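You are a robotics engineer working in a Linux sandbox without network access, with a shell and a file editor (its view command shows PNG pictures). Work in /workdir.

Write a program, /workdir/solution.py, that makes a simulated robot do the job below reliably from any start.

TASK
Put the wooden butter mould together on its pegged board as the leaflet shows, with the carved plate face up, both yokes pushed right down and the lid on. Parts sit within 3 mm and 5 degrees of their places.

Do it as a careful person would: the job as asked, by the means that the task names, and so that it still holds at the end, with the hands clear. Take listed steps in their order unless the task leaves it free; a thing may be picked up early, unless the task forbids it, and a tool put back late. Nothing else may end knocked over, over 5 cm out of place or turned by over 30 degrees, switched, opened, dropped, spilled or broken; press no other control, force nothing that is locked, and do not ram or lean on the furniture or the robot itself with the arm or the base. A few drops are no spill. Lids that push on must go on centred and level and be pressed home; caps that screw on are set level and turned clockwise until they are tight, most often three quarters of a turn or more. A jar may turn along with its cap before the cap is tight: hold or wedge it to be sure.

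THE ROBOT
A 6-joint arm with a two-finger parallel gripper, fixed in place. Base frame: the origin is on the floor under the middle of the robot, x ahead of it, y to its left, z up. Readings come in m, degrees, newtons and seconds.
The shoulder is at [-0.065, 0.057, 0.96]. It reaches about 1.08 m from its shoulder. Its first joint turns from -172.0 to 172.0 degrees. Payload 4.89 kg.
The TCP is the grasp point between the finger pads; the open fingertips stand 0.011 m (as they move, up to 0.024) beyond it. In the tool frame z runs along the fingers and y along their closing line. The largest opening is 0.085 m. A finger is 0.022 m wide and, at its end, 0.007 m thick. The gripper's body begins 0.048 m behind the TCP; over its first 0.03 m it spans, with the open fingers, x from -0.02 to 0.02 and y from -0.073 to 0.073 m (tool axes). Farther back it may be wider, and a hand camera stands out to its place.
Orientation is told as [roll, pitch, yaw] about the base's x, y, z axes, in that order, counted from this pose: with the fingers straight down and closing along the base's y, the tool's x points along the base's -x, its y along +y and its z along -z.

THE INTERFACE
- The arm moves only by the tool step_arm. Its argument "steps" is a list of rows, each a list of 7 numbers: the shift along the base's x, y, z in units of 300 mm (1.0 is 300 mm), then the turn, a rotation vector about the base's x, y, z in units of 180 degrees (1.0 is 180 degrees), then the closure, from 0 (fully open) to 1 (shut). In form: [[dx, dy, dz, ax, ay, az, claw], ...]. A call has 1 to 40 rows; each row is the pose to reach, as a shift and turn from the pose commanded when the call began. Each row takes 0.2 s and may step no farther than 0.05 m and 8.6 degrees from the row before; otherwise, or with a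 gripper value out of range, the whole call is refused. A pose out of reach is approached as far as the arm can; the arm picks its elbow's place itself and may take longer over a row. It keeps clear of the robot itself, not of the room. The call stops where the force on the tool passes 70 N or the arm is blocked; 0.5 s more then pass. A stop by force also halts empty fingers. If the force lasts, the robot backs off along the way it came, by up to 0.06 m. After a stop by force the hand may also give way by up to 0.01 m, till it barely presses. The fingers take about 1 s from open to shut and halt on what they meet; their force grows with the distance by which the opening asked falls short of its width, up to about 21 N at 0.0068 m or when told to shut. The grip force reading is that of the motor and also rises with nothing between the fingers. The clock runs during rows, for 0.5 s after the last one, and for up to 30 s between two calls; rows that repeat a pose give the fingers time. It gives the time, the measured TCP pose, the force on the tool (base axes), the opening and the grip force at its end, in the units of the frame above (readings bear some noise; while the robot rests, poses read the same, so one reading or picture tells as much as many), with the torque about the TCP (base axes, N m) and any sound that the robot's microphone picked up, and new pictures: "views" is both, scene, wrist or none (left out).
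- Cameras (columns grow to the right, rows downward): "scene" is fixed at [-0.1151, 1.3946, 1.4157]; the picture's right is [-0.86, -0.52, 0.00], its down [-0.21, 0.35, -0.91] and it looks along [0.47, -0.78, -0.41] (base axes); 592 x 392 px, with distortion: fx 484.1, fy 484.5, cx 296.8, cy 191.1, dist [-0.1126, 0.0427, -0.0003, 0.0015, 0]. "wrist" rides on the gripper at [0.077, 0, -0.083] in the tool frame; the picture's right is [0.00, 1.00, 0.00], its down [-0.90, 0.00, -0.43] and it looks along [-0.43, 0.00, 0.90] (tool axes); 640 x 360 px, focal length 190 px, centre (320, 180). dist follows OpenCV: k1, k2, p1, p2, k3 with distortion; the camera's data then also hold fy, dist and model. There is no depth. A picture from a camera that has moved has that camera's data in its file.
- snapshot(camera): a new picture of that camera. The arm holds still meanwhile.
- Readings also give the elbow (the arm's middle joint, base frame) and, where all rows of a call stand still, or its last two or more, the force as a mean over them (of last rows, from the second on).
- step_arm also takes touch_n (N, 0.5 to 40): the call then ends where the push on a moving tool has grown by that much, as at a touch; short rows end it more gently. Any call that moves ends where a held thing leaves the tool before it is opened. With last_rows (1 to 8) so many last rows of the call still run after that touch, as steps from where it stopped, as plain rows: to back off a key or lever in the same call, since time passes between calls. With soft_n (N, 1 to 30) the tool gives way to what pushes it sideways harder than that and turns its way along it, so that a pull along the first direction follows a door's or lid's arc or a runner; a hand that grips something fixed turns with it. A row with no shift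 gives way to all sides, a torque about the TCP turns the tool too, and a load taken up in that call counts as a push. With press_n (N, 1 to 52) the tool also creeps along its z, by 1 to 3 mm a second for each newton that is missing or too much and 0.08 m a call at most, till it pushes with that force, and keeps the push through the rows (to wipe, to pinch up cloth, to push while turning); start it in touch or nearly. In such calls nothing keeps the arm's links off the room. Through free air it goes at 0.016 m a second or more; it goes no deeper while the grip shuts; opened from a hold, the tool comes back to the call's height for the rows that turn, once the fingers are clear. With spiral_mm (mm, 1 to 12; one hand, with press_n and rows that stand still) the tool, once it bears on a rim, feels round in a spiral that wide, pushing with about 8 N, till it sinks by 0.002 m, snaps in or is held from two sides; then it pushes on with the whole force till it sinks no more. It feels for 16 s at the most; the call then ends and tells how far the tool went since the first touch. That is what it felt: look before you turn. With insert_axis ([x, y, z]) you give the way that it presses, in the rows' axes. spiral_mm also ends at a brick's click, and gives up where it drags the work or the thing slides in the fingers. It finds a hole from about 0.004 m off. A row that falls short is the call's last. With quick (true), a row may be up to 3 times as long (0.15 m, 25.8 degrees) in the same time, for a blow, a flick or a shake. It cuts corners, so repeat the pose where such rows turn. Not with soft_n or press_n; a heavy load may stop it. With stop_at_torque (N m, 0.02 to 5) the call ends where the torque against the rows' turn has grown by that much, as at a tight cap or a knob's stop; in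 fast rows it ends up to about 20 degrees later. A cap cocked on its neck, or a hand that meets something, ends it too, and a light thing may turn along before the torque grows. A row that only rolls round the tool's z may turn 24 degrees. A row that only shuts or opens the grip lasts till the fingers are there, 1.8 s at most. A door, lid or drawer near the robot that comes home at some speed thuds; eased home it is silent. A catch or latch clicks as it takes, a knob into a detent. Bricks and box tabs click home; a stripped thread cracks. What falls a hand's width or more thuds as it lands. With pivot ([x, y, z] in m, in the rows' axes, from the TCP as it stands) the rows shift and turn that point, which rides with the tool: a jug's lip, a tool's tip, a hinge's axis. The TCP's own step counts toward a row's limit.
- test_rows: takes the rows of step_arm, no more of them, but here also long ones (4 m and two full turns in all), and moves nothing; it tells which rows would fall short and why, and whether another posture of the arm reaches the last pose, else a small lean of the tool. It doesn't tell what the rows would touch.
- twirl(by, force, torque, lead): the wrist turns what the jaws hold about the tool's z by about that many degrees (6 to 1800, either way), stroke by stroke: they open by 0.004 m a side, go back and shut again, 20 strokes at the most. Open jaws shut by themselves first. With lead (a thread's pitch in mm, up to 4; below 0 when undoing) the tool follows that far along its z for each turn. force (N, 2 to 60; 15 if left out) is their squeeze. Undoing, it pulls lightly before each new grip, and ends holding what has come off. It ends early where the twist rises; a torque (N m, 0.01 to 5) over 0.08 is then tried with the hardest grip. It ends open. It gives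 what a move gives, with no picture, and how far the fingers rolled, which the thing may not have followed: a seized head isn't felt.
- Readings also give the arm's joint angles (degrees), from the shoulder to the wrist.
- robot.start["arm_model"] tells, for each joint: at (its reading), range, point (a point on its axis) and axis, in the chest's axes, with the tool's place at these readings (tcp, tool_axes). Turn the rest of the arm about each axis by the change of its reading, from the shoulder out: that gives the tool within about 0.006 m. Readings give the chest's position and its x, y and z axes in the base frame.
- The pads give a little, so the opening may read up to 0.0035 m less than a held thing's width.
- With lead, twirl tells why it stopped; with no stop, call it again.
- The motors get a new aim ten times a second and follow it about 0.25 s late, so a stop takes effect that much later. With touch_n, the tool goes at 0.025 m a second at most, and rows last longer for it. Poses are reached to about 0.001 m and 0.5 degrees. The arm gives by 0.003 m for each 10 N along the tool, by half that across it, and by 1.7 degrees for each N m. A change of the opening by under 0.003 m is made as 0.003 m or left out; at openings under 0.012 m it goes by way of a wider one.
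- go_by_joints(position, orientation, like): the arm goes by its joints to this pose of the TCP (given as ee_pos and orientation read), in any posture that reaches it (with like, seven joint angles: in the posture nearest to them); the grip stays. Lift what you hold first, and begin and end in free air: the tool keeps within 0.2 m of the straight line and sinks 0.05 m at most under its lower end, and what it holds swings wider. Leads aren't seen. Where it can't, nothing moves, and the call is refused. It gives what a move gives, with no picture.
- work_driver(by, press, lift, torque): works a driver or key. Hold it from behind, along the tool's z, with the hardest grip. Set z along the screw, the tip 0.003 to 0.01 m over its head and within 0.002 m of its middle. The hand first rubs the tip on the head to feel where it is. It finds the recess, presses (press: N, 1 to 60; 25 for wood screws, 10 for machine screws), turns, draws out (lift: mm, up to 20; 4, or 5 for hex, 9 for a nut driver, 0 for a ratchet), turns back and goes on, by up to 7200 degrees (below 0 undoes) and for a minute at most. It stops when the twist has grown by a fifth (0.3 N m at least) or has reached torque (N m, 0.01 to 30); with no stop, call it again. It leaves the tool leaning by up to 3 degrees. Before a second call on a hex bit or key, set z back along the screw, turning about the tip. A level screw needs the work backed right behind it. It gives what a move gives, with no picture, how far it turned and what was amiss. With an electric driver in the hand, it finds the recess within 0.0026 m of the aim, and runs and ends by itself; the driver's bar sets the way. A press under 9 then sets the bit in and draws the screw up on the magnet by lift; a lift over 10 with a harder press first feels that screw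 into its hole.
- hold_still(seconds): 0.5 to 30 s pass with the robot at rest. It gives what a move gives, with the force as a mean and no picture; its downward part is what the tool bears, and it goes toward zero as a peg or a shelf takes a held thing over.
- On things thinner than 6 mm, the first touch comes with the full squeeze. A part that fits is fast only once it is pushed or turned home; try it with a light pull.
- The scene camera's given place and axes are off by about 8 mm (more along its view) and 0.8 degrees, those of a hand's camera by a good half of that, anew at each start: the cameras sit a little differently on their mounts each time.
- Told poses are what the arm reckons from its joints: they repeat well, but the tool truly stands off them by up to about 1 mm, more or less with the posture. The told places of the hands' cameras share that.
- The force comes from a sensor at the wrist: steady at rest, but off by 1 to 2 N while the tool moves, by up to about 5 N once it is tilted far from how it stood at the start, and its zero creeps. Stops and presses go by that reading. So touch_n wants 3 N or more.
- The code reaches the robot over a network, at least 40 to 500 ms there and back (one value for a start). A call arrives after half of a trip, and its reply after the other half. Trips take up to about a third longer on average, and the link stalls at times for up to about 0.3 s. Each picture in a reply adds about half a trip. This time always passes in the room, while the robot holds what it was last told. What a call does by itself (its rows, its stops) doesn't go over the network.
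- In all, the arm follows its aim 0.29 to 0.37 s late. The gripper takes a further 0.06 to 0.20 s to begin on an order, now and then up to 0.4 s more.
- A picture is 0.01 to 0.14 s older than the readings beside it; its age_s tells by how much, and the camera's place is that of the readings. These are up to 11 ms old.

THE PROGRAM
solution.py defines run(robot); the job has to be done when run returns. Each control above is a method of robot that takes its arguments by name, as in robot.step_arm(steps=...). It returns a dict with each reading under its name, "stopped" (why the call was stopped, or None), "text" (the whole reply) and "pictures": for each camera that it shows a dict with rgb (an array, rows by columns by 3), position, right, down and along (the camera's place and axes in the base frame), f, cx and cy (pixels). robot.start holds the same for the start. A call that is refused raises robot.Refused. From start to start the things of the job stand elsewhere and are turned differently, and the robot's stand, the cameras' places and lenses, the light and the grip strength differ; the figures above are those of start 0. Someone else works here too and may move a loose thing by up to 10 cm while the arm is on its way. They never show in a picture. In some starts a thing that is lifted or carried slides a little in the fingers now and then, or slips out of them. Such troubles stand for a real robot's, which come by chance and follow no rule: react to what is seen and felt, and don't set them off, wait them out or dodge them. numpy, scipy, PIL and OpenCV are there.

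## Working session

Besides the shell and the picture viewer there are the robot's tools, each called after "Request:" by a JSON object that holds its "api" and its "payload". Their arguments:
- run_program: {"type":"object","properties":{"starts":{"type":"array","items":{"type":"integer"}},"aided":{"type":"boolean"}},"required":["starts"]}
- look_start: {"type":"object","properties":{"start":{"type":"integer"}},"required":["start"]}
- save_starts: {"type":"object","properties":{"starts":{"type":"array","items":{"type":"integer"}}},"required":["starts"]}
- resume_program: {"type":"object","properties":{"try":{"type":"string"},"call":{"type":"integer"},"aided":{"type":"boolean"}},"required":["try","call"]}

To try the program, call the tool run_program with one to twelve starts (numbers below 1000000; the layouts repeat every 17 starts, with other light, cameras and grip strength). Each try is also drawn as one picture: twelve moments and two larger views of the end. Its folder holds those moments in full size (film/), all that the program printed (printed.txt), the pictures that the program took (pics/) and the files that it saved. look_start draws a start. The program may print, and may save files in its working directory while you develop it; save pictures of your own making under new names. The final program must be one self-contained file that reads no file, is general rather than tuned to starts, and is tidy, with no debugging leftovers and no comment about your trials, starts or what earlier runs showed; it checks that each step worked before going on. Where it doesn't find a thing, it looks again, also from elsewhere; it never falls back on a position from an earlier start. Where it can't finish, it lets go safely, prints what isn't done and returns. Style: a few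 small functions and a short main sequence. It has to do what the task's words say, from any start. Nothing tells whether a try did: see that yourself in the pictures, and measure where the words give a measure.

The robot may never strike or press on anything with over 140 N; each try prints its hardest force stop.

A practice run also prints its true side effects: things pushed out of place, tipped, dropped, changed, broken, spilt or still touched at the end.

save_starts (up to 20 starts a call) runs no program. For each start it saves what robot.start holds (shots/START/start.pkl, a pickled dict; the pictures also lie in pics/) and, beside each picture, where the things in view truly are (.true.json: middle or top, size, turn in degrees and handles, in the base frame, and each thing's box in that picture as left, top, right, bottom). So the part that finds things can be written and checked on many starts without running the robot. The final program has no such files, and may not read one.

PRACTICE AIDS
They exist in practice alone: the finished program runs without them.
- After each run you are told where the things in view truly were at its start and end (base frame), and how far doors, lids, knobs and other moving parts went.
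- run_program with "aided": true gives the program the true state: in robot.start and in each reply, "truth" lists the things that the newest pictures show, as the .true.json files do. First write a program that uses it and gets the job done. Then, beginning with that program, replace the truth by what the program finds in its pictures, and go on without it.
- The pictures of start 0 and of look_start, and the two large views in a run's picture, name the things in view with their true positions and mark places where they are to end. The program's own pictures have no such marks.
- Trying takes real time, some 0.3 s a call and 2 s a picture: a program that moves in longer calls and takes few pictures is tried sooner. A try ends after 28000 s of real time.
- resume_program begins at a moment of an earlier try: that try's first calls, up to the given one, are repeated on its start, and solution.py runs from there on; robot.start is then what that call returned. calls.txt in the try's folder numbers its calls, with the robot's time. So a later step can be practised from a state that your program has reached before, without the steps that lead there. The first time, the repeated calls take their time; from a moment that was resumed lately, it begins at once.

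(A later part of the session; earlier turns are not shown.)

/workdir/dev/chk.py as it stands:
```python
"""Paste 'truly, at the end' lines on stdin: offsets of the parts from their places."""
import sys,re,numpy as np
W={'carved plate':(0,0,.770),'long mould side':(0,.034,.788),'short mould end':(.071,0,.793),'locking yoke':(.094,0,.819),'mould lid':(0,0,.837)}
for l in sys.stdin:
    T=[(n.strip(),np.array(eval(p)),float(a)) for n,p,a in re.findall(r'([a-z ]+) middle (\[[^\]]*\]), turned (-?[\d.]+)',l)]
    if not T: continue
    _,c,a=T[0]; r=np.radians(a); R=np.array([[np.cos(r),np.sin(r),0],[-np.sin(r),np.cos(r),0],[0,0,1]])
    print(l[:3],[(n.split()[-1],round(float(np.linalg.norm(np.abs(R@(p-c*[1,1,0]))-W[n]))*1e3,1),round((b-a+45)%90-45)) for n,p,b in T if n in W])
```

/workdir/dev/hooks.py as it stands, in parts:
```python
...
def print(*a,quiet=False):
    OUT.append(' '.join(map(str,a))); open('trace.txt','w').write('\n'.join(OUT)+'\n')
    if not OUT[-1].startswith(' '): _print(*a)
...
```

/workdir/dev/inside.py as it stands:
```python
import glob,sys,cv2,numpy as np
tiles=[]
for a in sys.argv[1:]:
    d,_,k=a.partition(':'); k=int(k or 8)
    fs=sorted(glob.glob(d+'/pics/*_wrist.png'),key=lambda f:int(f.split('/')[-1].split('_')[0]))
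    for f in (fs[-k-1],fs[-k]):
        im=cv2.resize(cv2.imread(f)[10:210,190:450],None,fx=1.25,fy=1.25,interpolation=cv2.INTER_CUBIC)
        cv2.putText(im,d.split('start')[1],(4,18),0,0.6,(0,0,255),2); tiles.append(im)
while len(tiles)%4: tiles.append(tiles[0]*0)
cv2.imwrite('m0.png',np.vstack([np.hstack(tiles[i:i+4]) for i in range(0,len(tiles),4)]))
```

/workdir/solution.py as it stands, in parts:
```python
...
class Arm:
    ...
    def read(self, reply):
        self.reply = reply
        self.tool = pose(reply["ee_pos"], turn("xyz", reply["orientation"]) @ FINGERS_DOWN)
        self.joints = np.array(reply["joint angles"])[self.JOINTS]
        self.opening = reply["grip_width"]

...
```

View /workdir/m1.png

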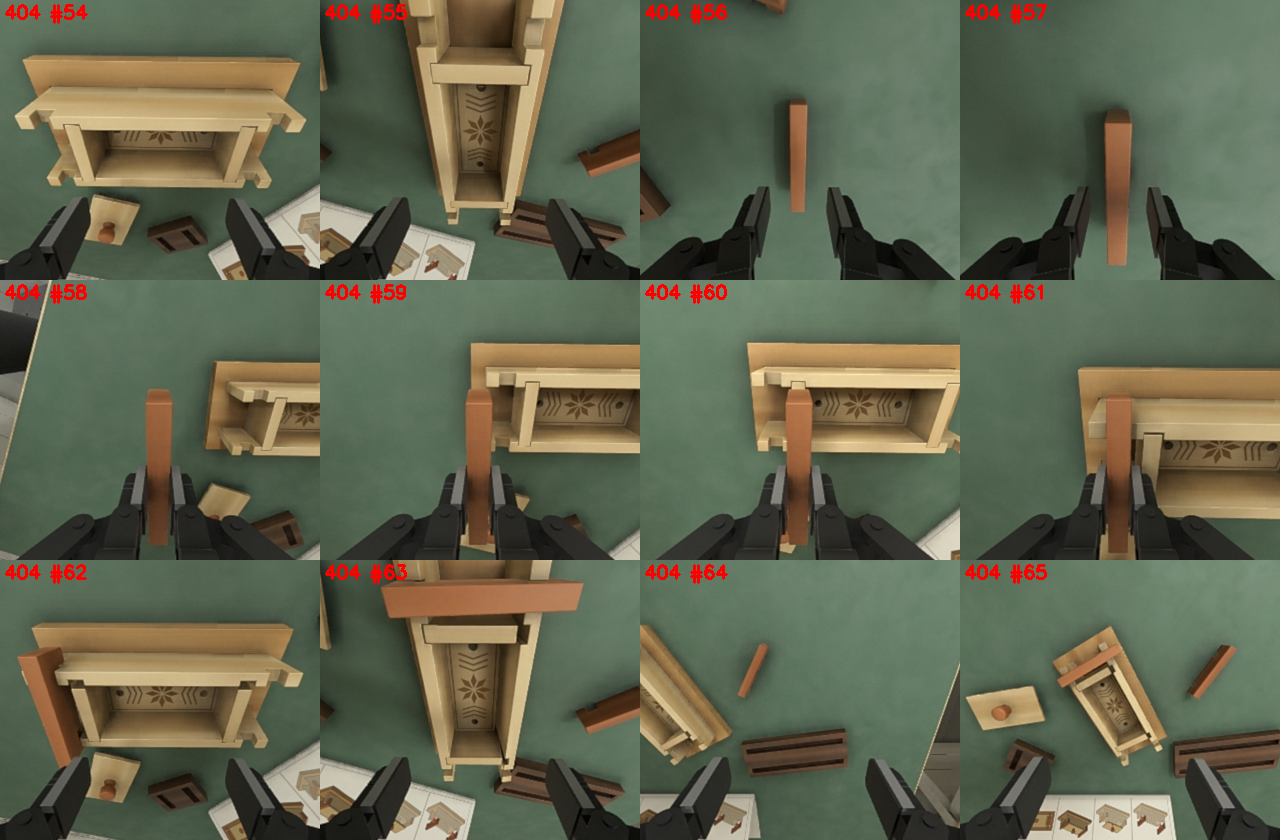

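View /workdir/m0.png

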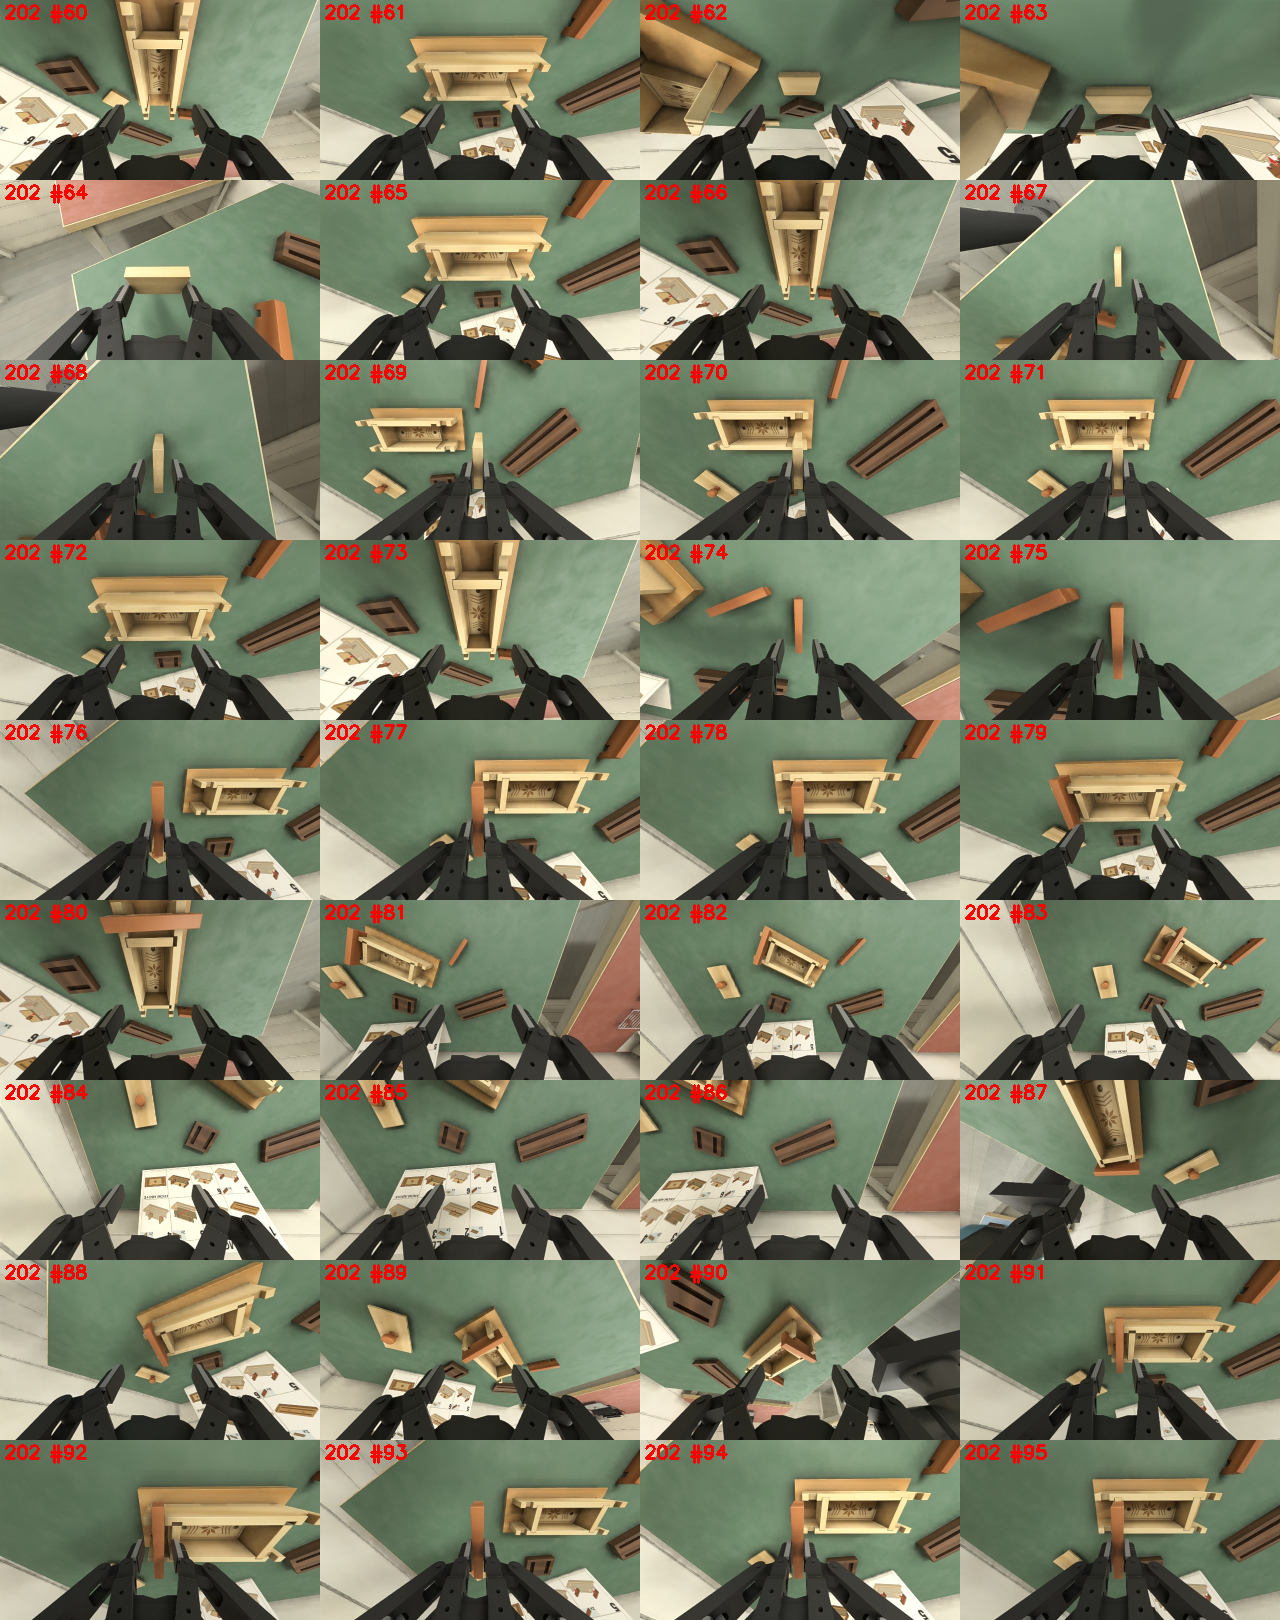

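Request:
{"api": "run_program", "payload": {"starts": [1003,2007,3011,4015,5019,6023,7027,8031,9035,10039,11043,12047]}}

```text
start 1003: the program ran to its end; ended at 492 s after 292 calls; force stops 0; side effects: none; picture: runs/051_start1003/film.png
truly, at the start (base frame, m): mould board middle [0.48, 0.317, 0.755], turned 48.0 degrees; carved plate middle [0.816, -0.12, 0.748], turned -146.0 degrees; long mould side middle [0.697, 0.573, 0.786], turned -104.0 degrees; short mould end middle [0.748, 0.17, 0.781], turned -116.0 degrees; locking yoke middle [0.435, 0.602, 0.759], turned -166.0 degrees; long mould side middle [0.753, 0.559, 0.786], turned 76.0 degrees; short mould end middle [0.723, 0.118, 0.781], turned -116.0 degrees; locking yoke middle [0.521, 0.543, 0.759], turned -132.0 degrees; mould lid middle [0.556, -0.007, 0.765], turned 3.0 degrees; short draining holder middle [0.735, 0.144, 0.751], turned -116.0 degrees
truly, at the end (base frame, m): mould board middle [0.479, 0.32, 0.755], turned 48.0 degrees; long mould side middle [0.454, 0.343, 0.788], turned -132.0 degrees; short mould end middle [0.527, 0.372, 0.793], turned -133.0 degrees; locking yoke middle [0.416, 0.251, 0.819], turned 48.0 degrees; long mould side middle [0.504, 0.297, 0.788], turned 47.0 degrees; locking yoke middle [0.543, 0.389, 0.819], turned -132.0 degrees; mould lid middle [0.479, 0.319, 0.837], turned 48.0 degrees; short draining holder middle [0.735, 0.144, 0.751], turned -116.0 degrees; long draining holder middle [0.725, 0.566, 0.751], turned -104.0 degrees
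The butter mould is assembled.

start 2007: the program ran to its end; ended at 738 s after 389 calls; force stops 0; side effects: none; picture: runs/051_start2007/film.png
truly, at the start (base frame, m): mould board middle [0.564, 0.22, 0.755], turned -11.0 degrees; carved plate middle [0.658, -0.104, 0.748], turned 38.0 degrees; long mould side middle [0.683, 0.532, 0.786], turned -89.0 degrees; short mould end middle [0.684, 0.067, 0.781], turned -103.0 degrees; locking yoke middle [0.811, 0.592, 0.759], turned -1.0 degrees; long mould side middle [0.741, 0.533, 0.786], turned 91.0 degrees; short mould end middle [0.671, 0.01, 0.781], turned -103.0 degrees; locking yoke middle [0.563, 0.41, 0.759], turned -159.0 degrees; mould lid middle [0.38, -0.005, 0.765], turned -110.0 degrees; short draining holder middle [0.677, 0.038, 0.751], turned -103.0 degrees
truly, at the end (base frame, m): mould board middle [0.565, 0.219, 0.755], turned -11.0 degrees; long mould side middle [0.572, 0.252, 0.788], turned 169.0 degrees; locking yoke middle [0.658, 0.201, 0.819], turned -11.0 degrees; long mould side middle [0.559, 0.186, 0.788], turned -11.0 degrees; short mould end middle [0.496, 0.232, 0.793], turned -11.0 degrees; locking yoke middle [0.474, 0.237, 0.819], turned 168.0 degrees; mould lid middle [0.566, 0.219, 0.837], turned -11.0 degrees; short draining holder middle [0.677, 0.038, 0.751], turned -103.0 degrees; long draining holder middle [0.712, 0.533, 0.751], turned -89.0 degrees
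Setback: the arm was stopped in row 7: the held thing left the tool; the commanded pose is now the measured one.
The butter mould is assembled.

start 3011: the program ran to its end; ended at 595 s after 306 calls; force stops 0; side effects: none; picture: runs/051_start3011/film.png
truly, at the start (base frame, m): mould board middle [0.526, 0.165, 0.755], turned 4.0 degrees; carved plate middle [0.933, -0.067, 0.748], turned 120.0 degrees; long mould side middle [0.731, 0.4, 0.786], turned -103.0 degrees; short mould end middle [0.775, -0.008, 0.781], turned -86.0 degrees; locking yoke middle [0.608, 0.578, 0.759], turned -124.0 degrees; long mould side middle [0.787, 0.387, 0.786], turned 77.0 degrees; short mould end middle [0.779, -0.066, 0.781], turned -86.0 degrees; locking yoke middle [0.571, 0.358, 0.759], turned -113.0 degrees; mould lid middle [0.619, -0.05, 0.765], turned -83.0 degrees; short draining holder middle [0.777, -0.037, 0.751], turned -86.0 degrees
truly, at the end (base frame, m): mould board middle [0.528, 0.159, 0.755], turned 3.0 degrees; long mould side middle [0.527, 0.192, 0.788], turned -177.0 degrees; short mould end middle [0.457, 0.155, 0.793], turned 3.0 degrees; locking yoke middle [0.623, 0.162, 0.819], turned 2.0 degrees; long mould side middle [0.53, 0.124, 0.788], turned 3.0 degrees; locking yoke middle [0.435, 0.154, 0.819], turned 3.0 degrees; mould lid middle [0.529, 0.158, 0.837], turned 3.0 degrees; short draining holder middle [0.777, -0.037, 0.751], turned -86.0 degrees; long draining holder middle [0.759, 0.393, 0.751], turned -103.0 degrees
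The butter mould is assembled.

start 4015: the program ran to its end; ended at 619 s after 295 calls; force stops 0; side effects: none; picture: runs/051_start4015/film.png
truly, at the start (base frame, m): mould board middle [0.665, 0.108, 0.755], turned 100.0 degrees; carved plate middle [0.766, -0.317, 0.748], turned -15.0 degrees; long mould side middle [0.814, 0.318, 0.786], turned -100.0 degrees; short mould end middle [0.867, -0.023, 0.781], turned -91.0 degrees; locking yoke middle [0.629, 0.464, 0.759], turned 35.0 degrees; long mould side middle [0.871, 0.307, 0.786], turned 80.0 degrees; short mould end middle [0.866, -0.081, 0.781], turned -91.0 degrees; locking yoke middle [0.553, 0.362, 0.759], turned 109.0 degrees; mould lid middle [0.708, -0.184, 0.765], turned -165.0 degrees
truly, at the end (base frame, m): mould board middle [0.667, 0.106, 0.755], turned 100.0 degrees; long mould side middle [0.7, 0.111, 0.788], turned 100.0 degrees; short mould end middle [0.654, 0.176, 0.793], turned -80.0 degrees; locking yoke middle [0.683, 0.013, 0.819], turned 100.0 degrees; long mould side middle [0.633, 0.1, 0.788], turned -80.0 degrees; short mould end middle [0.678, 0.035, 0.793], turned -80.0 degrees; locking yoke middle [0.651, 0.198, 0.819], turned 100.0 degrees; mould lid middle [0.666, 0.107, 0.837], turned 100.0 degrees; short draining holder middle [0.867, -0.052, 0.751], turned -91.0 degrees; long draining holder middle [0.842, 0.313, 0.751], turned -100.0 degrees; butter mould leaflet middle [1.055, 0.058, 0.873], turned -94.0 degrees
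The butter mould is assembled.

start 5019: the program ran to its end; ended at 1454 s after 658 calls; force stops 0; side effects: none; picture: runs/051_start5019/film.png
truly, at the start (base frame, m): mould board middle [0.749, 0.02, 0.755], turned 172.0 degrees; carved plate middle [0.743, -0.362, 0.748], turned 16.0 degrees; long mould side middle [0.806, 0.335, 0.786], turned -83.0 degrees; short mould end middle [0.824, -0.168, 0.781], turned -83.0 degrees; locking yoke middle [0.601, 0.48, 0.759], turned -77.0 degrees; long mould side middle [0.863, 0.342, 0.786], turned 97.0 degrees; short mould end middle [0.831, -0.226, 0.781], turned -83.0 degrees; locking yoke middle [0.509, 0.168, 0.759], turned 47.0 degrees; mould lid middle [0.587, -0.181, 0.765], turned -86.0 degrees
truly, at the end (base frame, m): mould board middle [0.741, 0.01, 0.755], turned 173.0 degrees; long mould side middle [0.745, 0.044, 0.788], turned 173.0 degrees; short mould end middle [0.67, 0.02, 0.793], turned 173.0 degrees; locking yoke middle [0.647, 0.022, 0.819], turned -7.0 degrees; long mould side middle [0.736, -0.024, 0.788], turned -7.0 degrees; locking yoke middle [0.833, -0.001, 0.819], turned -7.0 degrees; mould lid middle [0.741, 0.009, 0.837], turned -7.0 degrees; short draining holder middle [0.828, -0.197, 0.751], turned -83.0 degrees; butter mould leaflet middle [1.072, 0.102, 0.873], turned -78.0 degrees; long draining holder middle [0.834, 0.338, 0.751], turned -83.0 degrees
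Setback: the arm was stopped in row 2: the held thing left the tool; the commanded pose is now the measured one.
Setback: the mould does not look as it should.
Setback: the arm was stopped in row 9: the held thing left the tool; the commanded pose is now the measured one.
Setback: the yoke does not sit right.
Setback: the mould does not look as it should.
Setback: the arm was stopped in row 17: the held thing left the tool; the commanded pose is now the measured one.
The butter mould is assembled.

start 6023: the program ran to its end; ended at 782 s after 408 calls; force stops 0; side effects: none; picture: runs/051_start6023/film.png
truly, at the start (base frame, m): mould board middle [0.67, 0.143, 0.755], turned 4.0 degrees; carved plate middle [0.639, -0.298, 0.748], turned -166.0 degrees; long mould side middle [0.765, 0.395, 0.786], turned -80.0 degrees; short mould end middle [0.745, -0.04, 0.781], turned -92.0 degrees; locking yoke middle [0.629, 0.516, 0.759], turned 100.0 degrees; long mould side middle [0.822, 0.405, 0.786], turned 100.0 degrees; short mould end middle [0.743, -0.098, 0.781], turned -92.0 degrees; locking yoke middle [0.614, 0.334, 0.759], turned 78.0 degrees; mould lid middle [0.582, -0.103, 0.765], turned -9.0 degrees
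truly, at the end (base frame, m): mould board middle [0.671, 0.149, 0.755], turned 6.0 degrees; long mould side middle [0.668, 0.183, 0.788], turned -174.0 degrees; locking yoke middle [0.578, 0.139, 0.819], turned 6.0 degrees; long mould side middle [0.675, 0.115, 0.788], turned 6.0 degrees; locking yoke middle [0.765, 0.158, 0.819], turned 6.0 degrees; mould lid middle [0.672, 0.15, 0.837], turned 6.0 degrees; short draining holder middle [0.744, -0.069, 0.751], turned -92.0 degrees; long draining holder middle [0.793, 0.4, 0.751], turned -80.0 degrees; butter mould leaflet middle [1.03, 0.189, 0.873], turned -99.0 degrees
Setback: the plate is not clear of the fingers.
Setback: the arm was stopped in row 6: the held thing left the tool; the commanded pose is now the measured one.
The butter mould is assembled.

start 7027: the program ran to its end; ended at 507 s after 281 calls; force stops 0; side effects: none; picture: runs/051_start7027/film.png
truly, at the start (base frame, m): mould board middle [0.508, 0.518, 0.755], turned 144.0 degrees; carved plate middle [0.763, 0.216, 0.748], turned -96.0 degrees; long mould side middle [0.279, 0.75, 0.786], turned -43.0 degrees; short mould end middle [0.694, 0.435, 0.781], turned -51.0 degrees; locking yoke middle [0.148, 0.662, 0.759], turned -31.0 degrees; long mould side middle [0.319, 0.792, 0.786], turned 137.0 degrees; short mould end middle [0.73, 0.39, 0.781], turned -51.0 degrees; locking yoke middle [0.285, 0.452, 0.759], turned 57.0 degrees; mould lid middle [0.535, 0.249, 0.765], turned 141.0 degrees; short draining holder middle [0.712, 0.413, 0.751], turned -51.0 degrees
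truly, at the end (base frame, m): mould board middle [0.508, 0.519, 0.755], turned 144.0 degrees; long mould side middle [0.528, 0.547, 0.788], turned 144.0 degrees; short mould end middle [0.451, 0.561, 0.793], turned -36.0 degrees; locking yoke middle [0.432, 0.574, 0.819], turned -35.0 degrees; long mould side middle [0.488, 0.492, 0.788], turned -36.0 degrees; short mould end middle [0.566, 0.478, 0.793], turned -36.0 degrees; locking yoke middle [0.585, 0.464, 0.819], turned 144.0 degrees; mould lid middle [0.508, 0.52, 0.837], turned 144.0 degrees; short draining holder middle [0.712, 0.413, 0.751], turned -51.0 degrees; butter mould leaflet middle [0.746, 0.688, 0.873], turned -56.0 degrees; long draining holder middle [0.299, 0.771, 0.751], turned -43.0 degrees
The butter mould is assembled.

start 8031: the program ran to its end; ended at 526 s after 298 calls; force stops 0; side effects: none; picture: runs/051_start8031/film.png
truly, at the start (base frame, m): mould board middle [0.56, -0.268, 0.755], turned -19.0 degrees; carved plate middle [0.8, -0.702, 0.748], turned -101.0 degrees; long mould side middle [0.709, -0.024, 0.786], turned -89.0 degrees; short mould end middle [0.724, -0.425, 0.781], turned -84.0 degrees; locking yoke middle [0.592, 0.109, 0.759], turned 92.0 degrees; long mould side middle [0.767, -0.023, 0.786], turned 91.0 degrees; short mould end middle [0.731, -0.482, 0.781], turned -84.0 degrees; locking yoke middle [0.562, -0.012, 0.759], turned -90.0 degrees; mould lid middle [0.477, -0.492, 0.765], turned -47.0 degrees; long draining holder middle [0.738, -0.023, 0.751], turned -89.0 degrees
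truly, at the end (base frame, m): mould board middle [0.561, -0.26, 0.755], turned -17.0 degrees; long mould side middle [0.551, -0.292, 0.788], turned -18.0 degrees; short mould end middle [0.493, -0.238, 0.793], turned 163.0 degrees; locking yoke middle [0.472, -0.231, 0.819], turned -17.0 degrees; long mould side middle [0.572, -0.227, 0.788], turned 163.0 degrees; locking yoke middle [0.651, -0.288, 0.819], turned 162.0 degrees; mould lid middle [0.562, -0.26, 0.837], turned -17.0 degrees; long draining holder middle [0.738, -0.023, 0.751], turned -89.0 degrees; short draining holder middle [0.728, -0.453, 0.751], turned -84.0 degrees; butter mould leaflet middle [0.976, -0.343, 0.873], turned -101.0 degrees
The butter mould is assembled.

start 9035: the program ran to its end; ended at 872 s after 374 calls; force stops 0; side effects: none; picture: runs/051_start9035/film.png
truly, at the start (base frame, m): mould board middle [0.723, -0.072, 0.755], turned 15.0 degrees; carved plate middle [0.76, -0.396, 0.748], turned 74.0 degrees; long mould side middle [0.804, 0.244, 0.786], turned -76.0 degrees; short mould end middle [0.768, -0.221, 0.781], turned -89.0 degrees; locking yoke middle [0.576, 0.229, 0.759], turned 103.0 degrees; long mould side middle [0.86, 0.257, 0.786], turned 104.0 degrees; short mould end middle [0.769, -0.279, 0.781], turned -89.0 degrees; locking yoke middle [0.663, 0.12, 0.759], turned 39.0 degrees; mould lid middle [0.492, -0.328, 0.765], turned -103.0 degrees
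truly, at the end (base frame, m): mould board middle [0.729, -0.075, 0.755], turned 14.0 degrees; long mould side middle [0.737, -0.108, 0.788], turned 15.0 degrees; short mould end middle [0.66, -0.092, 0.793], turned -166.0 degrees; locking yoke middle [0.638, -0.099, 0.819], turned 14.0 degrees; long mould side middle [0.721, -0.042, 0.788], turned -166.0 degrees; locking yoke middle [0.82, -0.051, 0.819], turned 14.0 degrees; mould lid middle [0.73, -0.076, 0.837], turned 15.0 degrees; short draining holder middle [0.769, -0.25, 0.751], turned -89.0 degrees; butter mould leaflet middle [1.085, -0.081, 0.873], turned -86.0 degrees; long draining holder middle [0.832, 0.251, 0.751], turned -76.0 degrees
Setback: the arm was stopped in row 4: the held thing left the tool; the commanded pose is now the measured one.
The butter mould is assembled.

start 10039: the program ran to its end; ended at 696 s after 333 calls; force stops 0; side effects: none; picture: runs/051_start10039/film.png
truly, at the start (base frame, m): mould board middle [0.565, 0.237, 0.755], turned 160.0 degrees; carved plate middle [0.647, -0.228, 0.748], turned 173.0 degrees; long mould side middle [0.693, 0.558, 0.786], turned -93.0 degrees; short mould end middle [0.802, 0.059, 0.781], turned -130.0 degrees; locking yoke middle [0.428, 0.486, 0.759], turned 27.0 degrees; long mould side middle [0.75, 0.555, 0.786], turned 87.0 degrees; short mould end middle [0.765, 0.014, 0.781], turned -130.0 degrees; locking yoke middle [0.589, 0.508, 0.759], turned 11.0 degrees; mould lid middle [0.602, 0.03, 0.765], turned -3.0 degrees; long draining holder middle [0.721, 0.557, 0.751], turned -93.0 degrees
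truly, at the end (base frame, m): mould board middle [0.564, 0.239, 0.755], turned 160.0 degrees; long mould side middle [0.575, 0.271, 0.788], turned 160.0 degrees; locking yoke middle [0.652, 0.207, 0.819], turned -19.0 degrees; long mould side middle [0.552, 0.207, 0.788], turned -20.0 degrees; short mould end middle [0.496, 0.262, 0.793], turned -20.0 degrees; locking yoke middle [0.474, 0.271, 0.819], turned -20.0 degrees; mould lid middle [0.563, 0.238, 0.837], turned -20.0 degrees; short draining holder middle [0.783, 0.036, 0.751], turned -130.0 degrees; long draining holder middle [0.721, 0.557, 0.751], turned -93.0 degrees
Setback: the arm was stopped in row 1: the held thing left the tool; the commanded pose is now the measured one.
The butter mould is assembled.

start 11043: the program ran to its end; ended at 672 s after 356 calls; force stops 0; side effects: none; picture: runs/051_start11043/film.png
truly, at the start (base frame, m): mould board middle [0.574, 0.249, 0.755], turned -39.0 degrees; carved plate middle [0.747, -0.181, 0.748], turned 163.0 degrees; long mould side middle [0.709, 0.552, 0.786], turned -110.0 degrees; short mould end middle [0.745, 0.073, 0.781], turned -83.0 degrees; locking yoke middle [0.477, 0.558, 0.759], turned 11.0 degrees; long mould side middle [0.763, 0.532, 0.786], turned 70.0 degrees; short mould end middle [0.752, 0.015, 0.781], turned -83.0 degrees; locking yoke middle [0.522, 0.453, 0.759], turned -62.0 degrees; mould lid middle [0.599, -0.016, 0.765], turned 139.0 degrees; long draining holder middle [0.736, 0.542, 0.751], turned -110.0 degrees
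truly, at the end (base frame, m): mould board middle [0.572, 0.248, 0.755], turned -39.0 degrees; long mould side middle [0.594, 0.274, 0.788], turned 141.0 degrees; short mould end middle [0.517, 0.293, 0.793], turned -39.0 degrees; locking yoke middle [0.645, 0.189, 0.819], turned -39.0 degrees; long mould side middle [0.551, 0.222, 0.788], turned -39.0 degrees; locking yoke middle [0.499, 0.307, 0.819], turned -39.0 degrees; mould lid middle [0.572, 0.248, 0.837], turned 141.0 degrees; short draining holder middle [0.748, 0.044, 0.751], turned -83.0 degrees; butter mould leaflet middle [0.954, 0.194, 0.873], turned -93.0 degrees; long draining holder middle [0.736, 0.542, 0.751], turned -110.0 degrees
Setback: the plate does not lie as it did.
Setback: the arm was stopped in row 1: the held thing left the tool; the commanded pose is now the measured one.
The butter mould is assembled.

start 12047: the program ran to its end; ended at 539 s after 302 calls; force stops 0; side effects: none; picture: runs/051_start12047/film.png
truly, at the start (base frame, m): mould board middle [0.624, 0.359, 0.755], turned -3.0 degrees; carved plate middle [1.014, 0.151, 0.748], turned -28.0 degrees; long mould side middle [0.416, 0.608, 0.786], turned -36.0 degrees; short mould end middle [0.829, 0.269, 0.781], turned -80.0 degrees; locking yoke middle [0.288, 0.558, 0.759], turned 24.0 degrees; long mould side middle [0.45, 0.655, 0.786], turned 144.0 degrees; short mould end middle [0.839, 0.212, 0.781], turned -80.0 degrees; locking yoke middle [0.321, 0.365, 0.759], turned -29.0 degrees; mould lid middle [0.737, 0.064, 0.765], turned 153.0 degrees; short draining holder middle [0.834, 0.24, 0.751], turned -80.0 degrees
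truly, at the end (base frame, m): mould board middle [0.625, 0.36, 0.755], turned -3.0 degrees; long mould side middle [0.622, 0.326, 0.788], turned -3.0 degrees; short mould end middle [0.554, 0.363, 0.793], turned -3.0 degrees; locking yoke middle [0.718, 0.355, 0.819], turned -3.0 degrees; long mould side middle [0.626, 0.394, 0.788], turned 177.0 degrees; locking yoke middle [0.531, 0.365, 0.819], turned -3.0 degrees; mould lid middle [0.625, 0.361, 0.837], turned 177.0 degrees; short draining holder middle [0.834, 0.24, 0.751], turned -80.0 degrees; butter mould leaflet middle [0.919, 0.524, 0.873], turned -44.0 degrees; long draining holder middle [0.433, 0.631, 0.751], turned -36.0 degrees
The butter mould is assembled.
```

```bash
cd /workdir; python3 dev/chk.py <<'EOF'
1k  mould board middle [0.479, 0.32, 0.755], turned 48.0 degrees; long mould side middle [0.454, 0.343, 0.788], turned -132.0 degrees; short mould end middle [0.527, 0.372, 0.793], turned -133.0 degrees; locking yoke middle [0.416, 0.251, 0.819], turned 48.0 degrees; long mould side middle [0.504, 0.297, 0.788], turned 47.0 degrees; locking yoke middle [0.543, 0.389, 0.819], turned -132.0 degrees; mould lid middle [0.479, 0.319, 0.837], turned 48.0 degrees
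2k: mould board middle [0.565, 0.219, 0.755], turned -11.0 degrees; long mould side middle [0.572, 0.252, 0.788], turned 169.0 degrees; locking yoke middle [0.658, 0.201, 0.819], turned -11.0 degrees; long mould side middle [0.559, 0.186, 0.788], turned -11.0 degrees; short mould end middle [0.496, 0.232, 0.793], turned -11.0 degrees; locking yoke middle [0.474, 0.237, 0.819], turned 168.0 degrees; mould lid middle [0.566, 0.219, 0.837], turned -11.0 degrees
3k: mould board middle [0.528, 0.159, 0.755], turned 3.0 degrees; long mould side middle [0.527, 0.192, 0.788], turned -177.0 degrees; short mould end middle [0.457, 0.155, 0.793], turned 3.0 degrees; locking yoke middle [0.623, 0.162, 0.819], turned 2.0 degrees; long mould side middle [0.53, 0.124, 0.788], turned 3.0 degrees; locking yoke middle [0.435, 0.154, 0.819], turned 3.0 degrees; mould lid middle [0.529, 0.158, 0.837], turned 3.0 degrees
4k: mould board middle [0.667, 0.106, 0.755], turned 100.0 degrees; long mould side middle [0.7, 0.111, 0.788], turned 100.0 degrees; short mould end middle [0.654, 0.176, 0.793], turned -80.0 degrees; locking yoke middle [0.683, 0.013, 0.819], turned 100.0 degrees; long mould side middle [0.633, 0.1, 0.788], turned -80.0 degrees; short mould end middle [0.678, 0.035, 0.793], turned -80.0 degrees; locking yoke middle [0.651, 0.198, 0.819], turned 100.0 degrees; mould lid middle [0.666, 0.107, 0.837], turned 100.0 degrees
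5k: mould board middle [0.741, 0.01, 0.755], turned 173.0 degrees; long mould side middle [0.745, 0.044, 0.788], turned 173.0 degrees; short mould end middle [0.67, 0.02, 0.793], turned 173.0 degrees; locking yoke middle [0.647, 0.022, 0.819], turned -7.0 degrees; long mould side middle [0.736, -0.024, 0.788], turned -7.0 degrees; locking yoke middle [0.833, -0.001, 0.819], turned -7.0 degrees; mould lid middle [0.741, 0.009, 0.837], turned -7.0 degrees
6k: mould board middle [0.671, 0.149, 0.755], turned 6.0 degrees; long mould side middle [0.668, 0.183, 0.788], turned -174.0 degrees; locking yoke middle [0.578, 0.139, 0.819], turned 6.0 degrees; long mould side middle [0.675, 0.115, 0.788], turned 6.0 degrees; locking yoke middle [0.765, 0.158, 0.819], turned 6.0 degrees; mould lid middle [0.672, 0.15, 0.837], turned 6.0 degrees
7k: mould board middle [0.508, 0.519, 0.755], turned 144.0 degrees; long mould side middle [0.528, 0.547, 0.788], turned 144.0 degrees; short mould end middle [0.451, 0.561, 0.793], turned -36.0 degrees; locking yoke middle [0.432, 0.574, 0.819], turned -35.0 degrees; long mould side middle [0.488, 0.492, 0.788], turned -36.0 degrees; short mould end middle [0.566, 0.478, 0.793], turned -36.0 degrees; locking yoke middle [0.585, 0.464, 0.819], turned 144.0 degrees; mould lid middle [0.508, 0.52, 0.837], turned 144.0 degrees
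8k: mould board middle [0.561, -0.26, 0.755], turned -17.0 degrees; long mould side middle [0.551, -0.292, 0.788], turned -18.0 degrees; short mould end middle [0.493, -0.238, 0.793], turned 163.0 degrees; locking yoke middle [0.472, -0.231, 0.819], turned -17.0 degrees; long mould side middle [0.572, -0.227, 0.788], turned 163.0 degrees; locking yoke middle [0.651, -0.288, 0.819], turned 162.0 degrees; mould lid middle [0.562, -0.26, 0.837], turned -17.0 degrees
9k: mould board middle [0.729, -0.075, 0.755], turned 14.0 degrees; long mould side middle [0.737, -0.108, 0.788], turned 15.0 degrees; short mould end middle [0.66, -0.092, 0.793], turned -166.0 degrees; locking yoke middle [0.638, -0.099, 0.819], turned 14.0 degrees; long mould side middle [0.721, -0.042, 0.788], turned -166.0 degrees; locking yoke middle [0.82, -0.051, 0.819], turned 14.0 degrees; mould lid middle [0.73, -0.076, 0.837], turned 15.0 degrees
10: mould board middle [0.564, 0.239, 0.755], turned 160.0 degrees; long mould side middle [0.575, 0.271, 0.788], turned 160.0 degrees; locking yoke middle [0.652, 0.207, 0.819], turned -19.0 degrees; long mould side middle [0.552, 0.207, 0.788], turned -20.0 degrees; short mould end middle [0.496, 0.262, 0.793], turned -20.0 degrees; locking yoke middle [0.474, 0.271, 0.819], turned -20.0 degrees; mould lid middle [0.563, 0.238, 0.837], turned -20.0 degrees
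11: mould board middle [0.572, 0.248, 0.755], turned -39.0 degrees; long mould side middle [0.594, 0.274, 0.788], turned 141.0 degrees; short mould end middle [0.517, 0.293, 0.793], turned -39.0 degrees; locking yoke middle [0.645, 0.189, 0.819], turned -39.0 degrees; long mould side middle [0.551, 0.222, 0.788], turned -39.0 degrees; locking yoke middle [0.499, 0.307, 0.819], turned -39.0 degrees; mould lid middle [0.572, 0.248, 0.837], turned 141.0 degrees
12: mould board middle [0.625, 0.36, 0.755], turned -3.0 degrees; long mould side middle [0.622, 0.326, 0.788], turned -3.0 degrees; short mould end middle [0.554, 0.363, 0.793], turned -3.0 degrees; locking yoke middle [0.718, 0.355, 0.819], turned -3.0 degrees; long mould side middle [0.626, 0.394, 0.788], turned 177.0 degrees; locking yoke middle [0.531, 0.365, 0.819], turned -3.0 degrees; mould lid middle [0.625, 0.361, 0.837], turned 177.0 degrees
EOF
python3 dev/inside.py runs/051_start[1-6]0?? ; cp m0.png m1.png; python3 dev/inside.py runs/051_start[7-9]0?? runs/051_start1?0??
echo; cmp solution.py runs/051_start12047/solution.py && echo same; grep -nE "trace|open\(|pickle|truth|sleep|start [0-9]|TODO|debug" solution.py; grep -n "^import\|^from\|print(" solution.py; grep -n "^ *#" solution.py
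echo slips; for d in runs/04[89]* runs/05[01]*; do echo $(grep -c "left the tool" $d/printed.txt); done | sort | uniq -c; cat runs/04[89]*/printed.txt runs/05[01]*/printed.txt | sed 's/row [0-9]*/row/' | sort | uniq -c
python3 - <<'EOF'
import ast,re
s=open('/workdir/solution.py').read(); t=ast.parse(s)
names=[n.name for n in ast.walk(t) if isinstance(n,(ast.FunctionDef,ast.ClassDef))]
print('unused',[n for n in names if len(re.findall(r'\b'+n+r'\b',s))<2 and not n.startswith('__')])
print('longest',sorted([(n.end_lineno-n.lineno+1,n.name) for n in ast.walk(t) if isinstance(n,ast.FunctionDef)])[-5:])
EOF
```

```text
1k  [('side', 0.4, 0), ('end', 0.9, -1), ('yoke', 0.9, 0), ('side', 0.4, -1), ('yoke', 1.4, 0), ('lid', 1.0, 0)]
2k: [('side', 0.6, 0), ('yoke', 0.7, 0), ('side', 0.6, 0), ('end', 0.9, 0), ('yoke', 1.3, -1), ('lid', 1.0, 0)]
3k: [('side', 1.2, 0), ('end', 0.3, 0), ('yoke', 2.2, -1), ('side', 1.1, 0), ('yoke', 0.9, 0), ('lid', 1.4, 0)]
4k: [('side', 1.0, 0), ('end', 0.7, 0), ('yoke', 0.5, 0), ('side', 0.5, 0), ('end', 1.7, 0), ('yoke', 0.7, 0), ('lid', 1.4, 0)]
5k: [('side', 0.3, 0), ('end', 1.4, 0), ('yoke', 0.9, 0), ('side', 0.9, 0), ('yoke', 1.4, 0), ('lid', 1.0, 0)]
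6k: [('side', 0.6, 0), ('yoke', 0.5, 0), ('side', 0.5, 0), ('yoke', 1.0, 0), ('lid', 1.4, 0)]
7k: [('side', 0.5, 0), ('end', 0.5, 0), ('yoke', 0.3, 1), ('side', 0.5, 0), ('end', 0.9, 0), ('yoke', 1.0, 0), ('lid', 1.0, 0)]
8k: [('side', 0.5, -1), ('end', 1.2, 0), ('yoke', 1.8, 0), ('side', 1.2, 0), ('yoke', 0.5, -1), ('lid', 1.0, 0)]
9k: [('side', 0.2, 1), ('end', 0.2, 0), ('yoke', 1.3, 0), ('side', 0.2, 0), ('yoke', 1.3, 0), ('lid', 1.4, 1)]
10: [('side', 0.6, 0), ('yoke', 0.4, 1), ('side', 0.4, 0), ('end', 1.8, 0), ('yoke', 1.7, 0), ('lid', 1.4, 0)]
11: [('side', 0.7, 0), ('end', 0.4, 0), ('yoke', 0.2, 0), ('side', 0.6, 0), ('yoke', 0.2, 0), ('lid', 0.0, 0)]
12: [('side', 1.2, 0), ('end', 0.7, 0), ('yoke', 0.9, 0), ('side', 0.8, 0), ('yoke', 0.2, 0), ('lid', 1.0, 0)]

same
7:import contextlib
8:import copy
9:import functools
10:import itertools
12:import cv2
13:import numpy as np
14:from numpy.linalg import inv as inverse
15:from scipy.spatial.transform import Rotation
1597:            print(f"Setback: {error}.")
1607:    print(f"Not done. Still to be fitted: {', '.join(left)}." if left else "Not done: the mould could not be checked.")
1617:        print("The butter mould is assembled.")
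36:# ---------------------------------------------------------------- poses
116:# ---------------------------------------------------------------- models
273:# ---------------------------------------------------------------- pictures
332:# ---------------------------------------------------------------- fitting models to edges
461:# ---------------------------------------------------------------- searching
565:# ---------------------------------------------------------------- searching for a part that lies anyhow
669:# ---------------------------------------------------------------- the arm
675:    # Swings of the first joint, and how far the second may then lean back before the elbow nears the robot's mast.
830:# ---------------------------------------------------------------- the bench
922:    # ------------------------------------------------------------ keeping clear
977:    # ------------------------------------------------------------ finding things
1083:# ---------------------------------------------------------------- taking hold
1085:# The width that is gripped, and the height of the fingertips on the part.
1143:    # The pads centre the part between them and lay its flat faces along theirs.
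1162:# ---------------------------------------------------------------- setting parts up
1326:# ---------------------------------------------------------------- fitting parts in
1328:# A part's place on the board: its turn, its distance from the middle and its height,
1329:# and how far above this place it first meets the mould.
1446:        # A long side is too narrow for the camera to tell a slide in the fingers from a catch at one end.
1542:# ---------------------------------------------------------------- the job
slips
     22 0
     10 1
      2 2
      4 3
     26 Setback: the arm was stopped in row: the held thing left the tool; the commanded pose is now the measured one.
      1 Setback: the end does not go in.
      1 Setback: the lid does not lie as it did.
      3 Setback: the mould does not look as it should.
      1 Setback: the plate does not lie as it did.
      2 Setback: the plate is not clear of the fingers.
      3 Setback: the yoke does not sit right.
     38 The butter mould is assembled.
unused []
longest [(22, 'take'), (23, '__init__'), (26, 'roam'), (27, 'likely_boxes'), (29, 'outlines')]
```

View /workdir/m1.png

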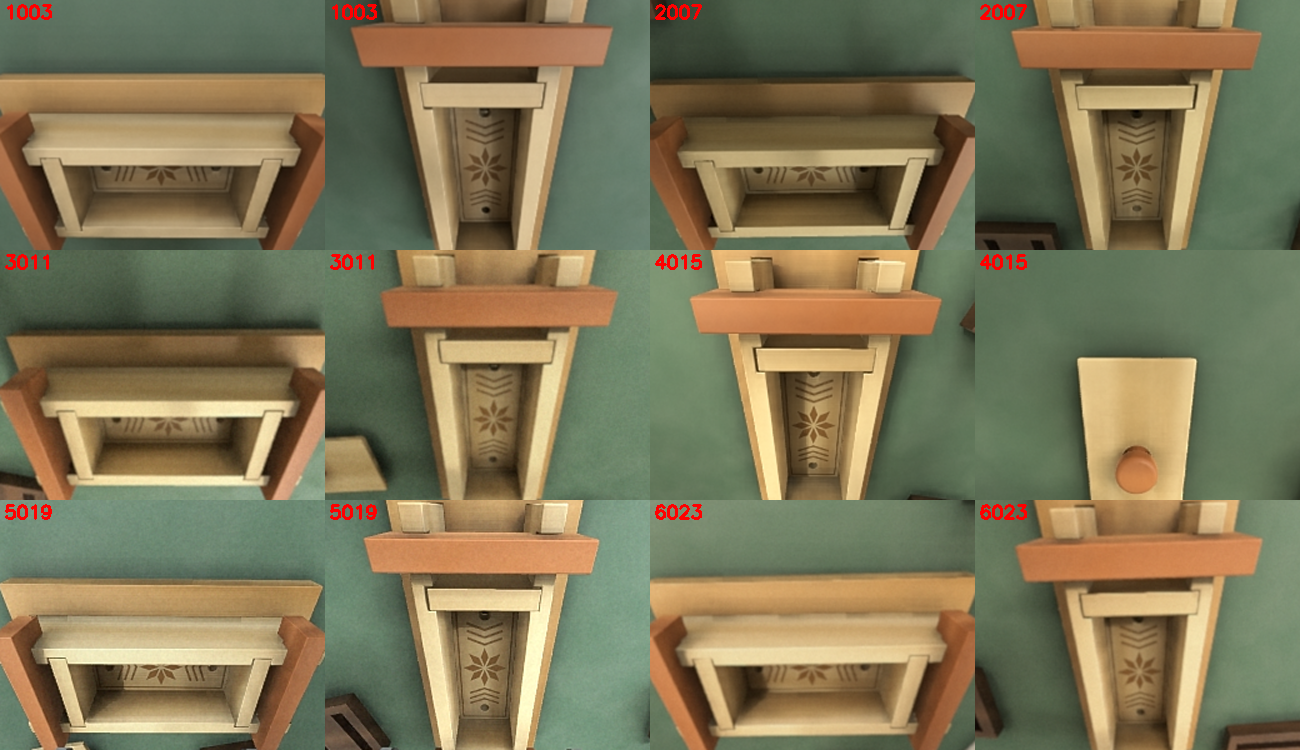

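View /workdir/m0.png

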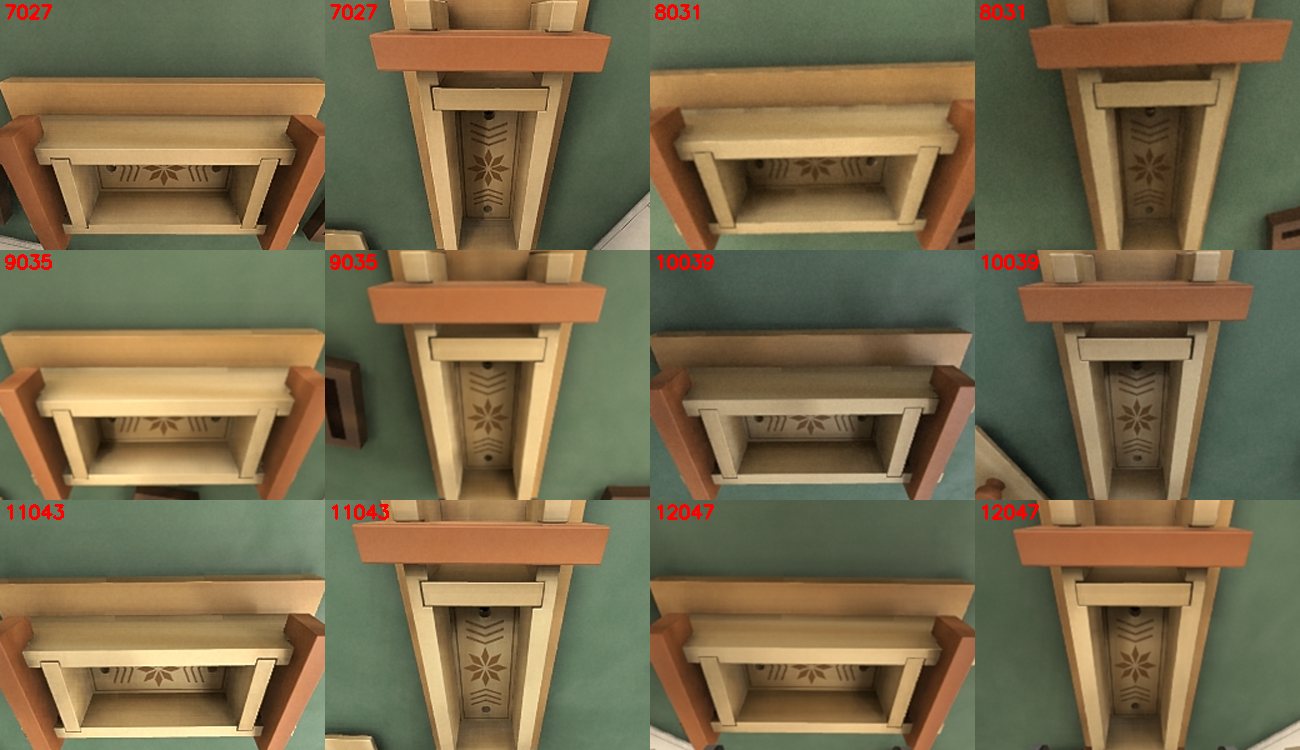

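```bash
cd /workdir; python3 dev/inside.py runs/048_start63 runs/048_start50; python3 dev/chk.py <<'EOF'
63: mould board middle [0.622, 0.157, 0.755], turned -6.0 degrees; long mould side middle [0.627, 0.191, 0.788], turned 174.0 degrees; short mould end middle [0.553, 0.164, 0.793], turned -6.0 degrees; locking yoke middle [0.53, 0.166, 0.819], turned 174.0 degrees; long mould side middle [0.62, 0.123, 0.788], turned -6.0 degrees; locking yoke middle [0.717, 0.147, 0.819], turned -6.0 degrees; mould lid middle [0.624, 0.158, 0.837], turned -6.0 degrees
50: mould board middle [0.674, 0.194, 0.755], turned -142.0 degrees; long mould side middle [0.653, 0.221, 0.788], turned -142.0 degrees; locking yoke middle [0.6, 0.136, 0.819], turned -142.0 degrees; long mould side middle [0.695, 0.167, 0.788], turned 38.0 degrees; locking yoke middle [0.748, 0.252, 0.819], turned -142.0 degrees; mould lid middle [0.675, 0.194, 0.837], turned -142.0 degrees
EOF
cmp solution.py dev/final_v5.py && echo final
```

```text
63: [('side', 1.5, 0), ('end', 1.7, 0), ('yoke', 1.7, 0), ('side', 1.6, 0), ('yoke', 1.5, 0), ('lid', 2.2, 0)]
50: [('side', 0.2, 0), ('yoke', 0.1, 0), ('side', 0.2, 0), ('yoke', 0.1, 0), ('lid', 1.0, 0)]
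final
```

View /workdir/m0.png

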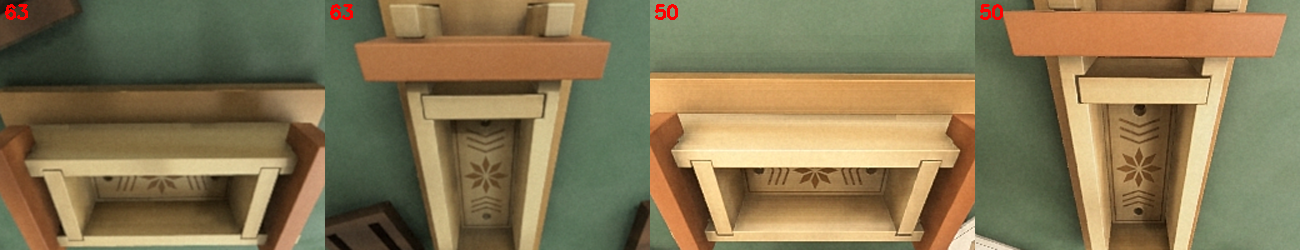

